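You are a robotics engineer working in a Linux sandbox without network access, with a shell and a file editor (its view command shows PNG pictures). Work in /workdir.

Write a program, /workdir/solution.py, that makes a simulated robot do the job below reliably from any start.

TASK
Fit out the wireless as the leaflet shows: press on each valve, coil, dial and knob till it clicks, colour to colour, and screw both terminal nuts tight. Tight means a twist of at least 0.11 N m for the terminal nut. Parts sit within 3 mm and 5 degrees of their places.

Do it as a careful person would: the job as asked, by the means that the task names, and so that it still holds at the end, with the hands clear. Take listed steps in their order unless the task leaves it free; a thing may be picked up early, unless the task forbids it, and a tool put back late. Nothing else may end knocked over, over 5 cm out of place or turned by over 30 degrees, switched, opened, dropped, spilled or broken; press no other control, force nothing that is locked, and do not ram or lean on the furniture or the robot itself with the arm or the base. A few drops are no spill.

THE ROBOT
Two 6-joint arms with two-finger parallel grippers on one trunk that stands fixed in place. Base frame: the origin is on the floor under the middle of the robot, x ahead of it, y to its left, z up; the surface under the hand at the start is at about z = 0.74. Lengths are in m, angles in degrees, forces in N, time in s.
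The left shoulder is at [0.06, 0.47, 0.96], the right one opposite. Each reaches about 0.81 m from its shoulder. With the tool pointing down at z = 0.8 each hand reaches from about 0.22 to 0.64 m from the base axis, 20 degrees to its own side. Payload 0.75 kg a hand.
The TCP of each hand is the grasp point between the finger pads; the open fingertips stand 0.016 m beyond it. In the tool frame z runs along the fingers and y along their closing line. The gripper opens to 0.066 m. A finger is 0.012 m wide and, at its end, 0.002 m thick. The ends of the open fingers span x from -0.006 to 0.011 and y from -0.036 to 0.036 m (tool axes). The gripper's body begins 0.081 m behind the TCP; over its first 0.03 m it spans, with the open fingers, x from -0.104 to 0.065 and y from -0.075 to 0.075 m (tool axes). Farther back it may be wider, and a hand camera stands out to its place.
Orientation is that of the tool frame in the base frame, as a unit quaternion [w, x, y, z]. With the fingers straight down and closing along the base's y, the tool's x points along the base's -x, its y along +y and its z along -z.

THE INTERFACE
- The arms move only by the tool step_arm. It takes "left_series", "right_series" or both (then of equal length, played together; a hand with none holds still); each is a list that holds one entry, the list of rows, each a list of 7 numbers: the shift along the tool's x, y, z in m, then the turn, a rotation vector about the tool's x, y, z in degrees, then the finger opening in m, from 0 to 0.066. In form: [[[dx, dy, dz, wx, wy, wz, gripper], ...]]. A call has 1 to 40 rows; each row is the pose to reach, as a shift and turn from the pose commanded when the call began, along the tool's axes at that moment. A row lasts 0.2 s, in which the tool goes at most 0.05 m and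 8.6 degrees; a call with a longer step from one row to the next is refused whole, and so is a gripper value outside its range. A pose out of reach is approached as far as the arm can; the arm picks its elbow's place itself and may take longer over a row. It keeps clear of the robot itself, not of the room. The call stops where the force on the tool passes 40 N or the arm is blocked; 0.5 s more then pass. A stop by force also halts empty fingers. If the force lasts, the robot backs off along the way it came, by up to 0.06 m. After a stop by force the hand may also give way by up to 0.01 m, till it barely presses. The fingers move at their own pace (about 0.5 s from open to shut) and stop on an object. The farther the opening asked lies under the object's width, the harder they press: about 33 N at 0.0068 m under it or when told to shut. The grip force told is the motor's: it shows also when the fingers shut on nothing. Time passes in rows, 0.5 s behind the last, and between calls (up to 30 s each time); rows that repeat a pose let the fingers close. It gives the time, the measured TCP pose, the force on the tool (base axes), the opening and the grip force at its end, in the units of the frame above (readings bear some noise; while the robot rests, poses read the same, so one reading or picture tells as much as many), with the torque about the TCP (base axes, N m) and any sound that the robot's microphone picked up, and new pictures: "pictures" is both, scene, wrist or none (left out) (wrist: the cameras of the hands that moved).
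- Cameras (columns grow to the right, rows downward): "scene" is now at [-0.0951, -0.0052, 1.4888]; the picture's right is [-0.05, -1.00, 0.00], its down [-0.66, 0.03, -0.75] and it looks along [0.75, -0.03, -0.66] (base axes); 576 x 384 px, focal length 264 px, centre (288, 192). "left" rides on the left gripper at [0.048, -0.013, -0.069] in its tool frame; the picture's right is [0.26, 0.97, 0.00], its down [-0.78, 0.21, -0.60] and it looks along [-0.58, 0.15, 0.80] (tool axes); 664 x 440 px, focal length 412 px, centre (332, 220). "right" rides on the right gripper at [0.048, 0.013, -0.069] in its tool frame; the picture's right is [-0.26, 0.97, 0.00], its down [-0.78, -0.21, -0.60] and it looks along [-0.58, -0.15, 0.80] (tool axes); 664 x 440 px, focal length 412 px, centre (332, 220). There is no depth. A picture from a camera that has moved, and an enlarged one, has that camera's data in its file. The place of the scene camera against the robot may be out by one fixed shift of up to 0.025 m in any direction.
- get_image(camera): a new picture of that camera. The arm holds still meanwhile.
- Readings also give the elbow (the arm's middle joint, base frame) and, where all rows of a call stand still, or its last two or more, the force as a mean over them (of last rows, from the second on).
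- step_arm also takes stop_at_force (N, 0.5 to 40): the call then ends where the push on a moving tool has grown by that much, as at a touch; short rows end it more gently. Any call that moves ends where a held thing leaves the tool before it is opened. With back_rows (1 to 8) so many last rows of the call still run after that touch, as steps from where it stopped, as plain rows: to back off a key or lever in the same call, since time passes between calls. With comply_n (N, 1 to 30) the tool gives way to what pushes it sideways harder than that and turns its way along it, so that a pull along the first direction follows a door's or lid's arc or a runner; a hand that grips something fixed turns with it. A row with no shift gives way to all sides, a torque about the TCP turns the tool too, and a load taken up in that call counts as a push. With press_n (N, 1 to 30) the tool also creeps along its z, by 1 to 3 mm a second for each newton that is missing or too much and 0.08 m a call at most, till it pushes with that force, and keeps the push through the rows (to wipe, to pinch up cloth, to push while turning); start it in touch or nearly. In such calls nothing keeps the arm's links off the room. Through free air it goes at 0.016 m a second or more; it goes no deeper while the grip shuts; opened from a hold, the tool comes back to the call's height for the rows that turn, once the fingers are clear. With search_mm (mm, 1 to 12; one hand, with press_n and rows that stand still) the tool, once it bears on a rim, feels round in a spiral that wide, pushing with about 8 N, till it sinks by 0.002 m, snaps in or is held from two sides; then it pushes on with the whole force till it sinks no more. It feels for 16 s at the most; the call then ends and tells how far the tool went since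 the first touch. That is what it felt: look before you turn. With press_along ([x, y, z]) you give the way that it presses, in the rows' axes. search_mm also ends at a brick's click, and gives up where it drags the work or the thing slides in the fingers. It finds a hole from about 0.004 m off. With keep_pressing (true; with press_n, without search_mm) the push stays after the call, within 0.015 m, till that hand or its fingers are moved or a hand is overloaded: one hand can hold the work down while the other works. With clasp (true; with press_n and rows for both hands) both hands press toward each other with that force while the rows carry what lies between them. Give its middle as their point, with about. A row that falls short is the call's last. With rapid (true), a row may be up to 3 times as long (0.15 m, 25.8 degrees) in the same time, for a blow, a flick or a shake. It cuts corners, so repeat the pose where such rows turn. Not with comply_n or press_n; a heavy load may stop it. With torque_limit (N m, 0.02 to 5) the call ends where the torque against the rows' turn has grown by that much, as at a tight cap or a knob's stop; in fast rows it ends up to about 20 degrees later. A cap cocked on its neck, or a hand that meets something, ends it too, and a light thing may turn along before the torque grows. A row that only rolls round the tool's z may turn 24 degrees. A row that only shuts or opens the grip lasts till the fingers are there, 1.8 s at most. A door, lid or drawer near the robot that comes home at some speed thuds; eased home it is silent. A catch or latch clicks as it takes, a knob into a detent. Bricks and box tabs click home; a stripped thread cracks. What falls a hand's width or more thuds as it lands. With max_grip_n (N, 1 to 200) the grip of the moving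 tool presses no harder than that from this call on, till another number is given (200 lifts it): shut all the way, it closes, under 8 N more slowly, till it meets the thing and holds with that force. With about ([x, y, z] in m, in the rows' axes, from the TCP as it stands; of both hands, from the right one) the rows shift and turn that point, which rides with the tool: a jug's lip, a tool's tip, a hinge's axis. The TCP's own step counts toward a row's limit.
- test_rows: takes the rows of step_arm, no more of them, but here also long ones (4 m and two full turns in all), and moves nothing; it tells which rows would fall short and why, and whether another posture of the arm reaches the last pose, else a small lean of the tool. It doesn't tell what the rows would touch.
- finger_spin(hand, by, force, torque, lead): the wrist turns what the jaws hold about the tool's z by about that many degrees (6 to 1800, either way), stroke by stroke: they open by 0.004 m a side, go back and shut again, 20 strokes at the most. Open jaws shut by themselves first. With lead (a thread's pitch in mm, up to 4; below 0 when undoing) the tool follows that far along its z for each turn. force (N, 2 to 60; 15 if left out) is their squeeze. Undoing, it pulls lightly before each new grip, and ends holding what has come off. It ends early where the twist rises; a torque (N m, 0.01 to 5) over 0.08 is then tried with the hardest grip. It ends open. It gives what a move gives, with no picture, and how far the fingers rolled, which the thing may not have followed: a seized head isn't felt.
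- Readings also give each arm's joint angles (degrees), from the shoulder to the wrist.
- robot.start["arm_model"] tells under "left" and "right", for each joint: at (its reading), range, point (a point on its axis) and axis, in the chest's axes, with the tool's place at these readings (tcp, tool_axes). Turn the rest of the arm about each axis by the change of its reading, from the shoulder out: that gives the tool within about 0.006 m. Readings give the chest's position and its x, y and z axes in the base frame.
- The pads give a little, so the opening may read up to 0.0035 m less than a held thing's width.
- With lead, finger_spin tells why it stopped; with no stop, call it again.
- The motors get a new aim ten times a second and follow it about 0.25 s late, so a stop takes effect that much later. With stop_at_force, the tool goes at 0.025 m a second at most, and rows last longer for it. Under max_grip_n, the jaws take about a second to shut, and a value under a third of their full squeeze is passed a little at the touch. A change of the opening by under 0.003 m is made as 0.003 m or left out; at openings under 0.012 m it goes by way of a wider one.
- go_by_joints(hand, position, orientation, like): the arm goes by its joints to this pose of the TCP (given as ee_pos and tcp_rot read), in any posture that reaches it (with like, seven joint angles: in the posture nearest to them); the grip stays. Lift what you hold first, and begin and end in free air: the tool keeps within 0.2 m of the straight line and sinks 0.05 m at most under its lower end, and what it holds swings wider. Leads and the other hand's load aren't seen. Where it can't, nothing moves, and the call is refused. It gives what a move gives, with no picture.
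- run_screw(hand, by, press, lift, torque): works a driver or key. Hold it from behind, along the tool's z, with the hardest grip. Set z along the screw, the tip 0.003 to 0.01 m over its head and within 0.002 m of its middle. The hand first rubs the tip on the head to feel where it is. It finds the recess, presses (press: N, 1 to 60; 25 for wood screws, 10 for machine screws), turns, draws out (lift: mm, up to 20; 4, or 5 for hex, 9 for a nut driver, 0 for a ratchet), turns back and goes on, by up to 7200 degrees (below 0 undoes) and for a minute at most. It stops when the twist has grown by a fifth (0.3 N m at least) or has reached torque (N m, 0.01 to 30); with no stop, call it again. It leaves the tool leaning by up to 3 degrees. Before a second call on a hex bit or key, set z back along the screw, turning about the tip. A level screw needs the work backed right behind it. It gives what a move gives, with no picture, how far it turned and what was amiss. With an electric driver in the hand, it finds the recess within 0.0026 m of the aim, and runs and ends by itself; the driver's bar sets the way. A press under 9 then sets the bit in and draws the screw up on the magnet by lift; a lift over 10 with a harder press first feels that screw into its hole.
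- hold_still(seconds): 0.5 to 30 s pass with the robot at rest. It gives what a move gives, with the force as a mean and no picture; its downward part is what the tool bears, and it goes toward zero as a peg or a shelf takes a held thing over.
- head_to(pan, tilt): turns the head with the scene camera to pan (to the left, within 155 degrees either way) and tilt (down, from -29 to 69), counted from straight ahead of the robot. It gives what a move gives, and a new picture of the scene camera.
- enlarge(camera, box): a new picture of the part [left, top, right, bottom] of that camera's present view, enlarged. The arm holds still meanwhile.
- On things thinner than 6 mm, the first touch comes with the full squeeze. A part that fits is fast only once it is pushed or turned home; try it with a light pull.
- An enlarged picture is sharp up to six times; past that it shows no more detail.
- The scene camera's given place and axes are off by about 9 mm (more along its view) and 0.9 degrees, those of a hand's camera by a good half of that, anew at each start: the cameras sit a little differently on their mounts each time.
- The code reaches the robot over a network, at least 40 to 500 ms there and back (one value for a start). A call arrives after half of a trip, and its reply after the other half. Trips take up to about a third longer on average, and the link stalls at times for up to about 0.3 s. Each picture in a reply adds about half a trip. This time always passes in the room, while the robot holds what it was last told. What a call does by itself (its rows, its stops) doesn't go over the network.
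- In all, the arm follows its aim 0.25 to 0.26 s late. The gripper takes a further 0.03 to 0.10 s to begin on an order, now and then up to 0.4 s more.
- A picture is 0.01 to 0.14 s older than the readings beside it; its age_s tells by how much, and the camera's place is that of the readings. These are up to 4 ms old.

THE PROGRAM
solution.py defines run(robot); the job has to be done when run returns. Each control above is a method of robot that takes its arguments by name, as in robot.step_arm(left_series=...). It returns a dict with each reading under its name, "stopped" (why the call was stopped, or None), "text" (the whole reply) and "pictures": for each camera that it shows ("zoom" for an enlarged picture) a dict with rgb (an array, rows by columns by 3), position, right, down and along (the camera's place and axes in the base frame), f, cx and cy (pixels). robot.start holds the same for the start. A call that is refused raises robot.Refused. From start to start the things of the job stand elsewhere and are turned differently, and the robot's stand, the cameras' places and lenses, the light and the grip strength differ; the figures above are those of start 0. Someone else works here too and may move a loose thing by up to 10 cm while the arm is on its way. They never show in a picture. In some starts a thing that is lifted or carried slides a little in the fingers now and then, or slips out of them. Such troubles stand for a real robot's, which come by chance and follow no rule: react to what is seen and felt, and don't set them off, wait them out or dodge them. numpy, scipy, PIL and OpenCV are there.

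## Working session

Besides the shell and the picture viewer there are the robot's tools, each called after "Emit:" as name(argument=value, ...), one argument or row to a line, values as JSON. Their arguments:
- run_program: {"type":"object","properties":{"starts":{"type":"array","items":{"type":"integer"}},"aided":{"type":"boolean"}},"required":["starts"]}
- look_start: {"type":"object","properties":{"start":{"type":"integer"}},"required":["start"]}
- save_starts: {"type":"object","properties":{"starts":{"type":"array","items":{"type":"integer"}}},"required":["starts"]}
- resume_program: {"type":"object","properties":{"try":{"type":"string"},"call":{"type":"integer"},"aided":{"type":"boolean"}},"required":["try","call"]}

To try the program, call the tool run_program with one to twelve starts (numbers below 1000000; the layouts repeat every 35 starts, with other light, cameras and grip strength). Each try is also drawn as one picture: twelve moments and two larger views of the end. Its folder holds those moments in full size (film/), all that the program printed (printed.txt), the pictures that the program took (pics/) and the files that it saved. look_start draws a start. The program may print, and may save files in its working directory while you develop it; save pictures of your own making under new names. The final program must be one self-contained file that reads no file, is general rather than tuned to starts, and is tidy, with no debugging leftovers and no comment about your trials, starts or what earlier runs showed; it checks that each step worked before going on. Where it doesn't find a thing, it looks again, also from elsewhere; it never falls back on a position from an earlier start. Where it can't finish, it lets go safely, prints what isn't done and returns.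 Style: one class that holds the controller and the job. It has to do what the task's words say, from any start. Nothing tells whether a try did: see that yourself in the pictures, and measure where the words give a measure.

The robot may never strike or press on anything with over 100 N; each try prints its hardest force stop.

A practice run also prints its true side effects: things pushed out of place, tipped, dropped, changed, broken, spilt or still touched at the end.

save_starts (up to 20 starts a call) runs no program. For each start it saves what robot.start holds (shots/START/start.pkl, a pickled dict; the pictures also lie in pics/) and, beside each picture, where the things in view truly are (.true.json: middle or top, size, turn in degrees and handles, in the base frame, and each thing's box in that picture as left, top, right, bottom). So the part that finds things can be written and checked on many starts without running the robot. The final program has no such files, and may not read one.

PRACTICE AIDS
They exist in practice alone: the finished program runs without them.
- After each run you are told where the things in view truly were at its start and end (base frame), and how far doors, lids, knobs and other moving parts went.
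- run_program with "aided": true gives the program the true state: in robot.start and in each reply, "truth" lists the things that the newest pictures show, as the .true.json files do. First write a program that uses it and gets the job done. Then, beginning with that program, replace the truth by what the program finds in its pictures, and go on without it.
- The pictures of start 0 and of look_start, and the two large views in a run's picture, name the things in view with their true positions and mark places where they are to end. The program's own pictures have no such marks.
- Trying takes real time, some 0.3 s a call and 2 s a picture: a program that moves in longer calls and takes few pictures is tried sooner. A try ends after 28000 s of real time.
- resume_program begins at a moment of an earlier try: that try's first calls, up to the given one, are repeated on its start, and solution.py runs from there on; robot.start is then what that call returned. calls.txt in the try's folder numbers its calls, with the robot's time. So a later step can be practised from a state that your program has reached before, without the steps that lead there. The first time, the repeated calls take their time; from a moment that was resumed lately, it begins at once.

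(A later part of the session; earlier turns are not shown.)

```bash
cd /workdir && cat src/a_arm.py src/d_motion.py
```

```text
"""Fits out the valve wireless in the leaflet's order: nuts, knobs, dials, coils, valves.

Everything is found by fitting outlines to the edges in the pictures. A Kalman filter keeps track of the
arms' joint errors, the hand cameras, the wireless and the part in the hand. Lengths are in metres and
angles in radians, but outlines, pillars and places on the wireless are drawn in millimetres.
"""
from collections import namedtuple
from functools import partial

import cv2
import numpy as np
from scipy.optimize import linear_sum_assignment
from scipy.spatial.distance import cdist
from scipy.spatial.transform import Rotation

# ---------------------------------------------------------------- the arms

TABLE = 0.74
UP = np.array([0.0, 0.0, 1.0])
SIDE = {"left": 1, "right": -1}
OTHER = {"left": "right", "right": "left"}
SHOULDER = {hand: np.array([0.06, 0.47 * side, 0.96]) for hand, side in SIDE.items()}
UPPER_ARM, FOREARM, HAND = np.array([0.05955, 0.0, 0.3]), 0.3, 0.19974
STRAIGHTEST = np.radians(21)
STIFFNESS = np.degrees([2.5, 3.1, 2.8, 0.7, 1.15, np.inf])
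SAG = np.radians([0.0, 0.4, 1.9, 0.0, 0.0, 0.0])
LEVEL_MOVES = np.array([[1, 0, 0], [0, 1, 0], [0, 0, 1], [0, 0, 0], [0, -1, -1], [0, 0, 0.0]])
ROLL = np.eye(6)[5]
WIDEST = 0.066


def turn(axis, angle):
    c, s = np.cos(angle), np.sin(angle)
    i, j = (axis + 1) % 3, (axis + 2) % 3
    R = np.eye(3)
    R[i, i] = R[j, j] = c
    R[j, i], R[i, j] = s, -s
    return R


def exp(v):
    return cv2.Rodrigues(np.array(v, float))[0]


def log(R):
    return Rotation.from_matrix(R).as_rotvec()


def azimuth(v):
    return np.arctan2(v[1], v[0])


def half_turns_off(angle):
    """The angle less the nearest whole number of half turns."""
    return (angle + np.pi / 2) % np.pi - np.pi / 2


def tool_axes(heading, lean):
    """A tool frame that points down, leaning by lean towards heading, with the camera below."""
    return turn(2, heading) @ turn(1, np.pi - lean)


def forward(hand, q):
    """TCP position, tool axes and the 6 x 6 Jacobian at joint angles q."""
    p, R, axes, points = SHOULDER[hand], np.eye(3), [], []
    links = (None, UPPER_ARM, FOREARM * UP, None, None, HAND * UP)
    for axis, angle, link in zip((2, 1, 1, 2, 1, 2), q, links):
        R = R @ turn(axis, angle)
        axes.append(R[:, axis])
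        points.append(p)
        if link is not None:
            p = p + R @ link
    return p, R, np.r_[np.cross(axes, p - np.array(points)).T, np.transpose(axes)]


def carried(lever):
    """Maps a shift and turn at one point to the shift and turn that they bring about at lever from it."""
    M = np.eye(6)
    M[:3, 3:] = np.cross(np.eye(3), lever).T
    return M


def stretch(hand, p, R):
    """How far the wrist is from the shoulder at a tool pose."""
    return np.linalg.norm(p - HAND * R[:, 2] - SHOULDER[hand])


def joint_step(A, miss, q, damping):
    """The least-squares step of the joints that leaves the elbow bent."""
    N, pull = A.T @ A + damping * np.eye(A.shape[1]), A.T @ miss
    if q[2] + np.linalg.solve(N, pull)[2] < STRAIGHTEST:
        N[2, 2] += 1e3
        pull[2] += 1e3 * (STRAIGHTEST - q[2])
    step = np.linalg.solve(N, pull)
    return step / max(1.0, np.abs(step).max() / 0.2)


def seed(hand, p, R):
    """Closed-form joint angles for a tool pose, with the elbow up and the forearm rolled as little as may be."""
    w = p - HAND * R[:, 2] - SHOULDER[hand]
    a, b, crook = np.linalg.norm(UPPER_ARM), FOREARM, np.arctan2(UPPER_ARM[0], UPPER_ARM[2])
    bend = np.arccos(np.clip((w @ w - a * a - b * b) / (2 * a * b), -1, 0.98))
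    raised = np.arctan2(np.hypot(w[0], w[1]), w[2]) - np.arctan2(b * np.sin(bend), a + b * np.cos(bend))
    M = (turn(2, azimuth(w)) @ turn(1, raised + bend)).T @ R
    side = 1.0 if M[0, 2] >= 0 else -1.0
    roll = azimuth(side * M[:, 2]) * min(1.0, np.hypot(M[0, 2], M[1, 2]) / 0.1)
    pitch = side * np.arccos(np.clip(M[2, 2], -1, 1))
    M = (turn(2, roll) @ turn(1, pitch)).T @ M
    return np.array([azimuth(w), raised - crook, bend + crook, roll, pitch, azimuth(M[:, 0])])


def inverse(hand, p, R, tip=np.zeros(3), firm=1.0, near=None):
    """Joint angles that put the point tip of the tool at p and turn the tool to R.

    firm weighs the heading about the vertical, which a round part leaves nearly free.
    """
    q = seed(hand, p - R @ tip, R) if near is None else near.copy()
    forearm_roll, up = q[3], R.T @ UP
    for _ in range(30):
        at, axes, J = forward(hand, q)
        J = carried(axes @ tip) @ J
        level = np.cross(axes @ up, UP)
        spin = log(R @ (exp(level) @ axes).T)[2]
        weights = np.array([1, 1, 1, 0.1, 0.1, 0.03 * firm, 0.001])
        A = np.r_[J, [np.eye(6)[3]]] * weights[:, None]
        miss = np.r_[p - at - axes @ tip, level[:2], spin, forearm_roll - q[3]] * weights
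        step = joint_step(A, miss, q, 1e-7)
        q += step
        if np.abs(step).max() < 1e-5:
            break
    return q


def shifted(hand, q, p):
    """The posture q with its TCP brought to p by waist, shoulder and elbow, while the tool keeps its lean."""
    for _ in range(12):
        at, _, J = forward(hand, q)
        if np.linalg.norm(p - at) < 2e-5:
            break
        q = q + LEVEL_MOVES @ joint_step(J[:3] @ LEVEL_MOVES, p - at, q, 1e-4)
    return q


def between(hand, q0, q1, step):
    """Postures along a straight line of the TCP from q0 to q1, at most step apart."""
    (p0, R0, _), (p1, R1, _) = forward(hand, q0), forward(hand, q1)
    swing = max(np.linalg.norm(log(R1 @ R0.T)), np.abs(q1 - q0).max() * 0.7)
    n = int(max(1, np.ceil(np.linalg.norm(p1 - p0) / step), np.ceil(swing / (3.2 * step))))
    return [shifted(hand, q0 + k * (q1 - q0), p0 + k * (p1 - p0)) for k in np.arange(1, n + 1) / n]


def sag(hand, q):
    """How far the arm's weight draws each joint from where it is told to be."""
    return -SAG * forward(hand, q)[2][2]


def friction(hand, q):
    """By how much each joint's aim has to lead it before it moves, backward and forward."""
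    reach = np.linalg.norm((forward(hand, q)[0] - SHOULDER[hand])[:2])
    return np.radians([[-0.2, -1.94 * reach, -0.48, -0.15, -0.24, -0.12], [0.2, reach, 0.42, 0.15, 0.24, 0.12]])


def leading(hand, last, aim, path):
    """The aims that draw the joints along a path from the posture last, each leading its joint by the friction."""
    lead, aims = aim - last, []
    for q in path:
        low, high = friction(hand, q)
        lead = np.clip(np.clip(lead, low, high) + (q - last) * (high - low) / np.radians(0.12), low, high)
        aims.append(q + lead)
        last = q
    return aims


def lattice(xs, ys, zs):
    return np.array(np.meshgrid(xs, ys, zs)).reshape(3, -1).T


def hand_points(hand, opening):
    """Points on the skin of the hand, in the tool frame."""
    finger = [lattice(np.linspace(-1.5 - 0.37 * d, 8.3 + 0.2 * d, 3), [0.1 * d, min(2 + 0.44 * d, 36)], [16 - d])
              for d in (0, 8, 17, 27, 38, 50, 64, 80)]
    finger = np.vstack(finger) + [0, opening * 500, 0]
    rail = lattice([-35, -13, 9, 30], np.linspace(-76, 76, 9), [-81, -112])
    camera = lattice([45, 65], -SIDE[hand] * np.array([5, 24]), [-70, -92])
    bracket = lattice([-104, -70], [-25, 0, 25], [-81, -125])
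    wrist = lattice([-36, 0, 36], [-36, 0, 36], [-140, -170, -200, -235])
    return np.vstack([finger, finger * [1, -1, 1], rail, camera, bracket, wrist]) / 1000


# ---------------------------------------------------------------- the controller and the job

OFFSET, PLAY, CAMERA = ({hand: slice(k + 18 * i, k + 6 + 18 * i) for i, hand in enumerate(SIDE)} for k in (0, 6, 12))
WIRELESS, IN_HAND, HEAD, STATES = slice(36, 39), slice(39, 45), slice(45, 51), 51
PLAY_SIZE = np.radians([0.15, 0.15, 0.2, 0.4, 0.6, 0.3])
PINCH = np.array([0.002, 0.0, 0.008])
FOOTPRINT = np.array([0.18, 0.105])
SEARCH = lattice(range(-8, 9), range(-8, 9), range(-22, 23))
STROKE, TIGHT = np.radians(270), 0.3
LEANS = np.radians(np.arange(0, 79, 3))
Grasp = namedtuple("Grasp", "cost hand part lean heading goal")


class Fitter:
    def __init__(self, robot):
        self.robot = robot
        self.reply = robot.start
        self.aim = {hand: self.joints(hand) + self.lead(hand) for hand in SIDE}
        self.astray = {hand: np.zeros(6) for hand in SIDE}
        self.opening = {hand: WIDEST for hand in SIDE}
        self.last_seen = dict(self.aim)
        self.mount = dict(MOUNT)
        arm = np.r_[np.radians([1.2, 1.0, 1.2, 2.5, 2.5, 2.5]), PLAY_SIZE, [0.0007] * 3, np.radians([0.3] * 3)]
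        self.state = np.zeros(STATES)
        self.state[WIRELESS] = 0.56, 0.0, -np.pi / 2
        self.doubt = np.diag(np.r_[arm, arm, np.zeros(15)] ** 2)
        self.doubt[HEAD, HEAD] = spread(14, 0.7)
        self.head = None
        self.holder = self.held = self.origin = None
        self.loose, self.fitted, self.tight, self.calibrated = [], [], [], []
        self.wary = {hand: 0 * LEANS for hand in SIDE}
        self.clicks = 0
        self.ready = False

    # ------------------------------------------------------------ moving

    def call(self, name, **args):
        reply = getattr(self.robot, name)(**args)
        if "left_ee_pos" in reply:
            self.reply = reply
        self.clicks += any(word in str(reply.get("heard")) for word in ("snap", "click"))
        return reply

    def joints(self, hand):
        """The motors' angles, sharpened by the finer reading of the tool's place."""
        q = np.radians(self.reply[hand + "_joint angles"])[[0, 1, 3, 4, 5, 6]]
        q[[0, 3, 5]] *= -SIDE[hand]
        p, _, J = forward(hand, q)
        return q + J[:3].T @ np.linalg.solve(J[:3] @ J[:3].T + 0.005 * np.eye(3), self.reply[hand + "_ee_pos"] - p)

    def lead(self, hand):
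        """How far the motors' aims lie from the joints, told by the force readings of a hand that touches nothing."""
        _, R, J = forward(hand, self.joints(hand))
        wrench = np.r_[self.reply[hand + "_ft_force"], self.reply[hand + "_wrist_torque"]]
        return -wrench @ carried(-HAND * R[:, 2]) @ J / STIFFNESS

    def joint_errors(self, hand):
        return self.state[OFFSET[hand]] + self.state[PLAY[hand]]

    def posture(self, hand):
        return self.joints(hand) + self.joint_errors(hand)

    def pose(self, hand):
        return forward(hand, self.posture(hand))[:2]

    def width(self, hand):
        return self.reply[hand + "_gripper_width"]

    def play(self, hand, rows, aim, **options):
        """Play rows of shifts and turns that end at a joint aim."""
        rows = [[*row, self.opening[hand]] for row in np.round(np.array(rows) * [1, 1, 1, *[180 / np.pi] * 3], 5).tolist()]
        reply = self.call("step_arm", **{hand + "_series": [rows]}, **options)
        q, reply["short"] = self.joints(hand), any("out of reach" in key for key in reply)
        if reply["short"] or reply["stopped"]:
            aim, self.astray[hand] = q + sag(hand, q), np.zeros(6)
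        self.aim[hand] = aim if abs(aim[3] - q[3]) < 0.1 else inverse(hand, *forward(hand, aim)[:2], near=q)
        return reply

    def send(self, hand, aims, **options):
        """Go through a list of joint aims, with more rows where a step would be too long."""
        steps = [self.aim[hand]]
        for q in aims:
            (p0, R0, _), (p1, R1, _) = forward(hand, steps[-1]), forward(hand, q)
            n = int(max(np.linalg.norm(p1 - p0) / 0.045, np.linalg.norm(log(R0.T @ R1)) / 0.14)) + 1
            steps += list(np.linspace(steps[-1], q, n + 1)[1:])
        for k in range(1, len(steps), 20):
            (p0, R0, _), *poses = (forward(hand, q - sag(hand, q)) for q in [self.aim[hand], *steps[k:k + 20]])
            reply = self.play(hand, [np.r_[R0.T @ (p - p0), log(R0.T @ R)] for p, R, _ in poses], steps[k:k + 20][-1], **options)
            if reply["short"] or reply["stopped"]:
                break
        return reply

    def move(self, hand, *goals, step=0.03):
        """Go through postures in straight lines; where the arm falls short, as it may with a straight wrist, go on from there."""
        errors = self.joint_errors(hand)
        path = np.array([q - errors for a, b in zip((self.posture(hand), *goals), goals) for q in between(hand, a, b, step)])
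        for _ in range(4):
            reply = self.send(hand, leading(hand, self.joints(hand), self.aim[hand], path))
            if reply["stopped"] or not reply["short"]:
                break
            path = path[min(np.linalg.norm((path - self.joints(hand))[:, :3], axis=1).argmin() + 1, len(path) - 1):]
        if reply["stopped"] or reply["short"]:
            raise RuntimeError(f"the {hand} hand does not get where it is to go")
        astray = self.joints(hand) + np.clip(self.lead(hand), *1.3 * friction(hand, path[-1])) - self.aim[hand]
        self.aim[hand], self.astray[hand] = self.aim[hand] + 0.25 * astray, 0.75 * astray

    def nudge(self, hand, tip, target, touch=False):
        """Bring a point of the tool to a target close by.

        The arm takes turns only coarsely, so this looks for the plain shift that drags the joints there through their friction.
        """
        q, (p, R, J), (aim_p, aim_R, aim_J) = self.joints(hand), forward(hand, self.posture(hand)), forward(hand, self.aim[hand])
        winding = np.linalg.solve(aim_J.T @ aim_J + 1e-5 * np.eye(6), aim_J[:3].T)
        (low, high), effect = friction(hand, q), (carried(R @ tip) @ J)[:3]
        shift = way = target - p - R @ tip
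        for cell in (0.001, 0.0002, 0.00005):
            shifts = shift + cell * SEARCH
            lead = self.aim[hand] + self.astray[hand] - q + shifts @ winding.T
            miss = (lead - np.clip(lead, low, high)) @ effect.T - way
            shift = shifts[(miss**2 @ [1, 1, 0.3] + (shifts - way) ** 2 @ [0.015, 0.015, 0.002]).argmin()]
        n = int(np.linalg.norm(shift) / 0.003) + 2
        rows = np.outer(np.arange(1, n + 1) / n, np.r_[shift @ aim_R, 0, 0, 0])
        if not self.play(hand, rows, inverse(hand, aim_p + shift, aim_R, near=self.aim[hand]))["stopped"] and not touch:
            moved = self.joints(hand) - q
            lead = np.select([moved > 0.002, moved < -0.002], [high, low], np.clip(self.lead(hand), low, high))
            self.astray[hand] += 0.6 * (self.joints(hand) + lead - self.aim[hand] - self.astray[hand])

    def roll(self, hand, by, **options):
        n = int(abs(by) / 0.4) + 1
        return self.play(hand, np.outer(np.arange(1, n + 1) / n, ROLL * by), self.aim[hand] + ROLL * by, **options)

    def set_fingers(self, hand, opening, **options):
        self.opening[hand] = float(min(opening, WIDEST))
        return self.play(hand, np.zeros((3, 6)), self.aim[hand], **options)

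    def push(self, hand, point, newtons):
        """Bear down that much harder at a point, by winding up each joint with the torque that it takes."""
        p, _, J = forward(hand, self.posture(hand))
        wind = (carried(point - p) @ J)[2] * -newtons / STIFFNESS
        return self.send(hand, [self.aim[hand] + wind * k for k in (1 / 3, 2 / 3, 1, 1)])

    def ease(self, hand):
        """Take all push off the joints."""
        slack = self.joints(hand) + friction(hand, self.aim[hand]).mean(0) - self.astray[hand]
        return self.send(hand, [self.aim[hand] + (slack - self.aim[hand]) * k for k in (1 / 3, 2 / 3, 1)])

    # ------------------------------------------------------------ keeping clear

    def wireless(self):
        x, y, heading = self.state[WIRELESS]
        return np.array([x, y, TABLE]), turn(2, heading)

    def on_panel(self, place, height=0.0):
        """A part of the place's kind, upright at that height over the place."""
        t, R = self.wireless()
        return Part(place.kind, t + R @ [*place.at, PANEL] / 1000 + height * UP, R)

    def pillars(self, but=None):
        """All that stands on the table and the panel, but for one part or place, as rows of x, y, radius, foot, top."""
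        parts = [part for part in self.loose if part is not but]
        parts += [self.on_panel(place, place.kind.home) for place in self.fitted if place is not but]
        rows = [[*(t + R[:, 1] * y / 1000)[:2], r / 1000, t[2], t[2] + top / 1000] for kind, t, R in parts for y, r, top in kind.pillars]
        for place in PLACES:
            if place not in self.fitted and place is not but:
                t = self.on_panel(place).t
                rows.append([*t[:2], 0.018 if place.kind in VALVES.values() else 0.01, t[2], t[2] + place.kind.meets])
        return np.array(rows).reshape(-1, 5)

    def clearance(self, points, pillars, slack=0.0):
        """The least gap between the points and anything; slack lets each come nearer to what lies flat under it."""
        t, R = self.wireless()
        z = points[:, 2] - TABLE
        chassis = np.maximum((np.abs((points - t) @ R[:, :2]) - FOOTPRINT).max(1), z + slack - PANEL / 1000)
        trunk = np.maximum(points[:, 0] - 0.21, z - 0.1)
        aside = np.hypot(points[:, :1] - pillars[:, 0], points[:, 1:2] - pillars[:, 1]) - pillars[:, 2]
        return min(gaps.min() for gaps in (z + slack, chassis, trunk, np.maximum(aside, points[:, 2:] - pillars[:, 4])))

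    def room(self, points, pillars):
        """The least gap, seen from above, between the points and the wireless or a pillar."""
        t, R = self.wireless()
        aside = np.hypot(points[:, :1] - pillars[:, 0], points[:, 1:2] - pillars[:, 1]) - pillars[:, 2]
        return min(aside.min(), (np.abs((points - t) @ R[:, :2]) - FOOTPRINT).max(1).min())

    def skin(self, hand):
        """Points round the hand and what it holds, in the tool frame."""
        points = hand_points(hand, self.width(hand))
        if self.holder == hand:
            kind, t, R = self.in_hand()
            points = np.vstack([points, t + body_of(kind) @ R.T])
        return points

    def travel(self, hand, goal):
        """Go to a posture: straight up as far as it takes to clear everything, across, and straight down."""
        ends = [(q, forward(hand, q)[0]) for q in (self.posture(hand), goal)]
        points, pillars = self.skin(hand), self.pillars()
        for height in min(p[2] for _, p in ends) + np.arange(0, 0.25, 0.015):
            stops = [shifted(hand, q, np.r_[p[:2], max(p[2], height)]) for q, p in ends]
            poses = (forward(hand, q) for q in stops[:1] + between(hand, *stops, 0.025))
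            if all(self.clearance(p + points @ R.T, pillars) > 0.022 for p, R, _ in poses):
                break
        way = [q for q, (_, p) in zip(stops, ends) if p[2] < height]
        self.move(hand, *way, goal)

    def park(self, hand):
        home = np.array([0.35, 0.42 * SIDE[hand], 1.0])
        if np.linalg.norm(self.pose(hand)[0] - home) > 0.03:
            self.travel(hand, inverse(hand, home, tool_axes(0, 0.15)))
```

```bash
cd /workdir && cat src/e_sight.py src/f_find.py src/g_plan.py
```

```text
    # ------------------------------------------------------------ seeing

    def camera(self, hand):
        """The place and axes of a hand's camera in the tool frame."""
        (t, R), error = self.mount[hand], self.state[CAMERA[hand]]
        return t + error[:3], exp(error[3:]) @ R

    def in_hand(self):
        """The held part in the tool frame."""
        (kind, t, R), error = self.held, self.state[IN_HAND]
        return Part(kind, t + error[:3], exp(error[3:]) @ R)

    def carrying(self):
        """The held part in the base frame."""
        (p, axes), (kind, t, R) = self.pose(self.holder), self.in_hand()
        return Part(kind, p + axes @ t, axes @ R)

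    def forget(self, block, doubt):
        self.doubt[block] = self.doubt[:, block] = 0
        self.doubt[block, block] = doubt

    def jostle(self):
        """Allow for the wireless having been pushed a little."""
        self.doubt[WIRELESS, WIRELESS] += np.diag([0.0005, 0.0005, 0.002]) ** 2

    def age(self, hand):
        """Let the play that was last seen in the joints fade with the way they have gone since."""
        q, k = self.joints(hand), PLAY[hand]
        keep = np.exp(-np.linalg.norm(q - self.last_seen[hand]) / 0.8 - 0.01)
        self.state[k] *= keep
        self.doubt[k] *= keep
        self.doubt[:, k] *= keep
        self.doubt[k, k] += np.diag(PLAY_SIZE**2) * (1 - keep**2)
        self.last_seen[hand] = q

    def eye(self, camera):
        """The place and axes of a camera in the base frame."""
        if camera == "scene":
            return self.head.t + self.state[HEAD][:3], exp(self.state[HEAD][3:]) @ self.head.R
        (p, axes), (t, R) = self.pose(camera), self.camera(camera)
        return p + axes @ t, axes @ R

    def view(self, camera, picture):
        return view_of(picture, *self.eye(camera))

    def picture(self, camera, at=None, zoom=1.0):
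        """A new picture, enlarged round a point by zoom."""
        if camera in SIDE:
            self.age(camera)
        if zoom == 1:
            return self.call("get_image", camera=camera)["pictures"][camera]
        whole = self.view(camera, self.robot.start["pictures"][camera])
        half = np.array(whole.rgb.shape[1::-1]) / (2 * zoom)
        middle = np.clip(project(whole, at), half, (2 * zoom - 1) * half)
        return self.call("enlarge", camera=camera, box=np.r_[middle - half, middle + half].astype(int).tolist())["pictures"]["zoom"]

    def hands_in(self, camera):
        """Clouds of points that stand in a camera's way: its own fingers and the other hands."""
        hulls = []
        for hand in SIDE:
            (p, R), points = self.pose(hand), hand_points(hand, self.width(hand))
            parts = finger_hulls(self.width(hand)) + ([] if hand == camera else [points[points[:, 2] < -0.06]])
            hulls += [p + part @ R.T for part in parts]
        return hulls

    def seeming(self, camera, t):
        """How errors in the state make a thing at t seem shifted and turned to a camera."""
        H, from_eye = np.zeros((6, STATES)), -carried(t - self.eye(camera)[0])
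        if camera == "scene":
            H[:, HEAD] = from_eye
        else:
            p, R, J = forward(camera, self.posture(camera))
            H[:, OFFSET[camera]] = H[:, PLAY[camera]] = -carried(t - p) @ J
            H[:, CAMERA[camera]] = from_eye @ np.kron(np.eye(2), R)
        return H

    def swaying(self, t):
        """How errors in the state shift and turn the held part at t."""
        p, R, J = forward(self.holder, self.posture(self.holder))
        H = np.zeros((6, STATES))
        H[:, OFFSET[self.holder]] = H[:, PLAY[self.holder]] = carried(t - p) @ J
        H[:, IN_HAND] = np.kron(np.eye(2), R)
        return H

    def correct(self, expect, outline, blur, agree):
        """Fit an outline and take the result into the state.

        expect() gives the view, the thing's pose, and how errors in the state bear on that pose.
        """
        for final in (False, True):
            view, t, R, H = expect()
            expected = H @ self.doubt @ H.T + blur
            fit = locate(view, outline, t, R, expected * 4)
            if fit is None or fit.agree < agree:
                return None
            firm = np.linalg.inv(expected)
            gain = self.doubt @ H.T @ firm
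            self.state += gain @ fit.shift
            if final or np.abs(fit.shift * [1, 1, 1, 0.2, 0.2, 0.2]).max() < 0.006:
                self.doubt -= gain @ (expected - np.linalg.inv(fit.weight / 4 + firm)) @ gain.T
                return fit

    def fitted_hulls(self):
        return [t + body_of(kind) @ R.T for kind, t, R in (self.on_panel(place, place.kind.home) for place in self.fitted)]

    def hidden_by_parts(self):
        """The pillars of the fitted parts in the frame of the wireless."""
        return [(x, y + dy, r + 1, PANEL - 1, PANEL + kind.home * 1000 + top + 1)
                for kind, (x, y) in self.fitted for dy, r, top in kind.pillars]

    def see_wireless(self, camera, picture):
        def expect():
            t, R = self.wireless()
            H, hulls = self.seeming(camera, t), self.hands_in(camera)
            H[[0, 1, 5], WIRELESS] = np.eye(3)
            if self.holder:
                kind, at, axes = self.carrying()
                hulls.append(at + body_of(kind) @ axes.T)
            return blinded(self.view(camera, picture), hulls), t, R, H

        return self.correct(expect, partial(wireless_outline, pillars=self.hidden_by_parts()), spread(0.1, 0.03), 0.5)

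    def see_held(self, camera, picture):
        def expect():
            (_, t, R), view = self.carrying(), self.view(camera, picture)
            nearer = [hull for hull in self.fitted_hulls() if (hull.mean(0) - t)[:2] @ (view.t - t)[:2] > 0]
            view = blinded(view, self.hands_in(camera) + nearer if camera != self.holder else [])
            return view, t, R, self.seeming(camera, t) + self.swaying(t)

        top, own = self.held.kind.pillars[0][2], camera == self.holder
        lever, ray = carried(-top / 2000 * UP), np.r_[self.carrying().t - self.eye(camera)[0], 0, 0, 0]
        blur = lever @ spread(0.2, 0.8 if own else 70 / top) @ lever.T + np.outer(ray, ray) * (0.015 if own else 0.03) ** 2
        return self.correct(expect, self.held.kind.outline, blur, 0.5 if own else 0.6)

    def see_fingers(self, hand):
        """Find where the camera sits on the hand, from the fingers at two openings."""
        sights, (t, R) = [], MOUNT[hand]
        for opening in (0.03, WIDEST):
            picture = self.set_fingers(hand, opening, pictures="wrist")["pictures"][hand]
            sights.append((view_of(picture, t, R), partial(finger_outline, self.width(hand))))
        pose = np.zeros(3), np.eye(3), spread(4, 0.4)
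        depths = np.outer(np.arange(-0.012, 0.013, 0.003), np.r_[R[:, 2], 0, 0, 0])
        fit = max((align(sights, *pose, vote(*sight, *pose, 70, depths)[1]) for sight in sights), key=lambda fit: fit.agree)
        if fit.agree > 0.55:
            self.mount[hand] = fit.R.T @ (t - fit.t), fit.R.T @ R
        return fit.agree > 0.55

    def viewpoint(self, hand, point, distance, lean, heading):
        """The tool pose at which the hand's camera looks at a point from that distance, leaning more if it must."""
        t, axes = MOUNT[hand]
        for lean in np.arange(lean, 1.2, 0.05):
            R = tool_axes(heading, lean)
            p = point - R @ (t + distance * axes[:, 2])
            if stretch(hand, p, R) < 0.575:
                break
        return p, R

    def find_wireless(self):
        """Search the head's picture for the wireless, which faces the robot more or less; gives that picture."""
        for tilt in (48, 42, 54):
            if self.head is None or tilt != 48:
                self.head = view_of(self.call("head_to", pan=0, tilt=tilt)["pictures"]["scene"])
            t, R = self.wireless()[0], turn(2, -np.pi / 2)
            picture = self.picture("scene", t - [0.04, 0, 0], 2.8)
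            if self.doubt[WIRELESS, WIRELESS].any() and self.see_wireless("scene", picture):
                return picture
            outline, headings = partial(wireless_outline, pillars=self.hidden_by_parts()), np.radians(np.arange(-40, 41, 4))
            found = vote(self.view("scene", picture), outline, t, R, spread([100, 100, 1], [0.1, 0.1, 4]), 96, np.outer(headings, ROLL))[1]
            self.state[WIRELESS] = *(t + found[:3])[:2], azimuth(R[:, 0]) + found[5]
            self.forget(WIRELESS, np.diag([0.04, 0.04, 0.05]) ** 2)
            if self.see_wireless("scene", picture):
                return picture
        raise RuntimeError("the wireless is not to be seen")

    def calibrate(self, hand):
        """Look at the wireless from several postures, to learn the errors of the arm's joints."""
        good = 0
        for lean, distance, swing in ((20, 0.33, 0), (25, 0.26, 30), (50, 0.28, 0), (10, 0.24, -25), (30, 0.36, 15), (15, 0.3, -10)):
            t, R = self.wireless()
            point = t + R @ [-0.04 * SIDE[hand], 0.01, 0.06 + max(0.0, np.radians(lean - 35) * distance)]
            heading = azimuth(point - SHOULDER[hand]) + np.radians(swing) * SIDE[hand]
            self.travel(hand, inverse(hand, *self.viewpoint(hand, point, distance, np.radians(lean), heading)))
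            good += self.see_wireless(hand, self.picture(hand)) is not None
            if good == 4:
                self.calibrated.append(hand)
                return self.park(hand)
        raise RuntimeError(f"the {hand} camera does not see the wireless")

    # ------------------------------------------------------------ finding the loose parts

    def clear_view(self, camera, picture):
        """A view without the hands and the parts that are on the wireless."""
        return blinded(self.view(camera, picture), self.hands_in(camera) + self.fitted_hulls())

    def ground(self, view):
        """The points of the table and the panel that a view shows."""
        (t, R), (rows, columns) = self.wireless(), view.rgb.shape[:2]
        pixels = lattice(np.arange(0, columns, 3), np.arange(0, rows, 3), [0])[:, :2]
        rays = np.c_[(pixels - view.c) / view.f, np.ones(len(pixels))] @ view.R.T
        rays /= np.minimum(rays[:, 2:], -1e-3)
        low, high = (np.c_[view.t[:2] + rays[:, :2] * (z - view.t[2]), np.full(len(rays), z)] for z in (TABLE, TABLE + PANEL / 1000))
        under, panel = ((np.abs((points - t) @ R[:, :2]) < FOOTPRINT).all(1) for points in (low, high))
        table = ~panel & ~under & (np.abs(low[:, :2] - [0.54, 0]) < [0.33, 0.58]).all(1)
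        table &= (low[:, 0] < t[0] + 0.22) | (np.abs(low[:, 1] - t[1]) > 0.2)
        return np.vstack([low[table], high[panel]])

    def survey_views(self):
        """Views of the table, first from the head and then from the hands."""
        yield self.clear_view("scene", self.find_wireless())
        for side in SIDE.values():
            yield self.clear_view("scene", self.picture("scene", np.array([0.5, 0.3 * side, TABLE]), 780 / self.head.f))
        for x, y, swing in ((0.62, 0.3, -30), (0.62, 0.32, 35), (0.42, 0.25, 0), (0.55, 0.05, 0)):
            for hand, side in SIDE.items():
                point = np.array([x, y * side, TABLE])
                heading = azimuth(point - SHOULDER[hand]) + np.radians(swing) * side
                self.travel(hand, inverse(hand, *self.viewpoint(hand, point, 0.34, 0.1, heading)))
                view = self.clear_view(hand, self.picture(hand))
                self.park(hand)
                yield view

    def missing(self):
        """The kinds of the parts that are neither on the wireless nor known on the table."""
        kinds = [place.kind for place in PLACES if place not in self.fitted]
        for part in self.loose:
            kinds.remove(part.kind)
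        return kinds

    def survey(self, least=3):
        """Find all the loose parts anew, in that many views or more."""
        for hand in SIDE:
            self.park(hand)
        kinds, found = {place.kind for place in PLACES if place not in self.fitted}, []
        for count, view in enumerate(self.survey_views(), 1):
            found += spot(view, kinds, self.ground(view))
            self.loose = []
            for _, part in sorted(found, key=lambda scored: -scored[0]):
                if part.kind in self.missing() and all(np.linalg.norm(part.t - other.t) > 0.022 for other in self.loose):
                    self.loose.append(part)
            if count >= least and not self.missing():
                break

    def inspect(self, hand, part, heading):
        """Look at a part and its neighbours from close by; gives the part as it is now seen."""
        top = part.kind.pillars[0][2] / 1000
        for swing in (0, 0.6, -0.6):
            self.travel(hand, inverse(hand, *self.viewpoint(hand, part.t + top / 3 * UP, 0.17 + top, 0.2, heading + swing)))
            view = self.clear_view(hand, self.picture(hand))
            seen = [settle(view, other, 8, 15) or (0, None) for other in self.loose]
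            k = next(k for k, other in enumerate(self.loose) if other is part)
            if seen[k][0] > 0.6:
                self.loose = [new if agree > 0.6 else old for old, (agree, new) in zip(self.loose, seen)]
                return self.loose[k]
        raise RuntimeError(f"the {part.kind.name} is not where it was")

    # ------------------------------------------------------------ planning

    def grip_pose(self, part, lean, heading):
        """The tool pose at which a part is held; a leaning hand holds it higher, to keep its tips off the ground."""
        R = tool_axes(heading, lean)
        return part.t + (part.kind.grip + 0.005 * min(lean, 0.5)) * UP - R @ PINCH, R

    def strain(self, hand, p, R, points, pillars):
        """The cost of a tool pose, from the arm's stretch, the wrist's twist and the room round the hand."""
        reach = stretch(hand, p, R)
        if not 0.26 < reach < 0.601:
            return np.inf
        gap, q = self.clearance(p + points @ R.T, pillars, 0.015 * (points[:, 2] > -0.012)), seed(hand, p, R)
        if gap < 0.001 or q[4] > 2.1:
            return np.inf
        return (max(0.0, reach - 0.53) / 0.025) ** 2 + (max(0.0, 0.016 - gap) / 0.003) ** 2 + 1.5 * q[3] ** 2

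    def grips(self, hand, part, but=None, taking=False):
        """For each lean, the least cost of holding a part as it stands, and the heading that gives it."""
        radial, pillars = azimuth(part.t - SHOULDER[hand]), self.pillars(but)
        points = hand_points(hand, min(WIDEST, part.kind.width + (0.016 if taking else 0.009)))
        if part.kind.flat:
            skews = np.radians(np.arange(-25, 26, 5) if taking else [0])
            headings, extra = half_turns_off(azimuth(part.R[:, 1])) + skews, (skews / 0.1) ** 2
        else:
            swings = np.radians(np.arange(-90, 91, 10))
            headings, extra = radial + swings, swings**2
        costs = np.array([[self.strain(hand, *self.grip_pose(part, lean, heading), points, pillars) for heading in headings]
                          for lean in LEANS]) + extra + LEANS[:, None] ** 2
        return costs.min(1), headings[costs.argmin(1)]

    def transfer(self, hand, part, pick, goal, put):
        """The best grasp for taking a part to where goal stands, given the grips at both ends."""
        costs = pick[0] + put[0] + self.wary[hand]
        k = costs.argmin()
        if not part.kind.flat:
            goal = goal._replace(R=turn(2, put[1][k]))
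        return Grasp(costs[k], hand, part, LEANS[k], pick[1][k], goal)

    def free_spots(self, kind):
        """Parts of a kind at the roomiest spots before the wireless, where one may be set down to be taken afresh."""
        pillars, foot = self.pillars(), body_of(kind) * [1, 1, 0]
        for y in (0.0, 0.14, -0.14):
            spots = lattice([0.38, 0.35, 0.32], y + np.array([0, 0.03, -0.03]), [TABLE])
            room = np.array([min(0.045, self.room(t + foot, pillars)) for t in spots])
            if room.max() > 0.025:
                yield Part(kind, spots[room.argmax()], turn(2, -np.pi / 2))

    def plan(self, place):
        """Choose a part for a place and a grasp that takes it there, or first to a spot where it is better got at."""
        parts = [part for part in self.loose if part.kind is place.kind]
        if not parts:
            raise RuntimeError(f"no {place.kind.name} is to be seen")
        places = [place] + [other for other in PLACES if other.kind is place.kind and other not in self.fitted + [place]]
        picks = [{hand: self.grips(hand, part, part, True) for hand in SIDE} for part in parts]
        puts = [{hand: self.grips(hand, self.on_panel(other, other.kind.home), other) for hand in SIDE} for other in places]
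        spots = [(spot, {hand: self.grips(hand, spot, None, True) for hand in SIDE}) for spot in self.free_spots(place.kind)]

        def best(part, pick, goal, put):
            return min((self.transfer(hand, part, pick[hand], goal, put[hand]) for hand in SIDE), key=lambda grasp: grasp.cost)

        def route(part, pick, other, put):
            goal = self.on_panel(other, other.kind.home)
            grasps = [best(part, pick, goal, put)]
            for spot, grips in spots:
                first = best(part, pick, spot, grips)
                grasps.append(first._replace(cost=first.cost + best(spot, grips, goal, put).cost + 12))
            return min(grasps, key=lambda grasp: grasp.cost)

        routes = [[route(part, pick, other, put) for part, pick in zip(parts, picks)] for other, put in zip(places, puts)]
        costs = np.minimum([[grasp.cost for grasp in row] for row in routes], 1e3)
        costs[0] = costs[0] * 1.1 - 1e4
        grasp = routes[0][linear_sum_assignment(costs)[1][0]]
        if grasp.cost == np.inf:
            raise RuntimeError(f"no hand can get at the {place.kind.name}")
        return grasp
```

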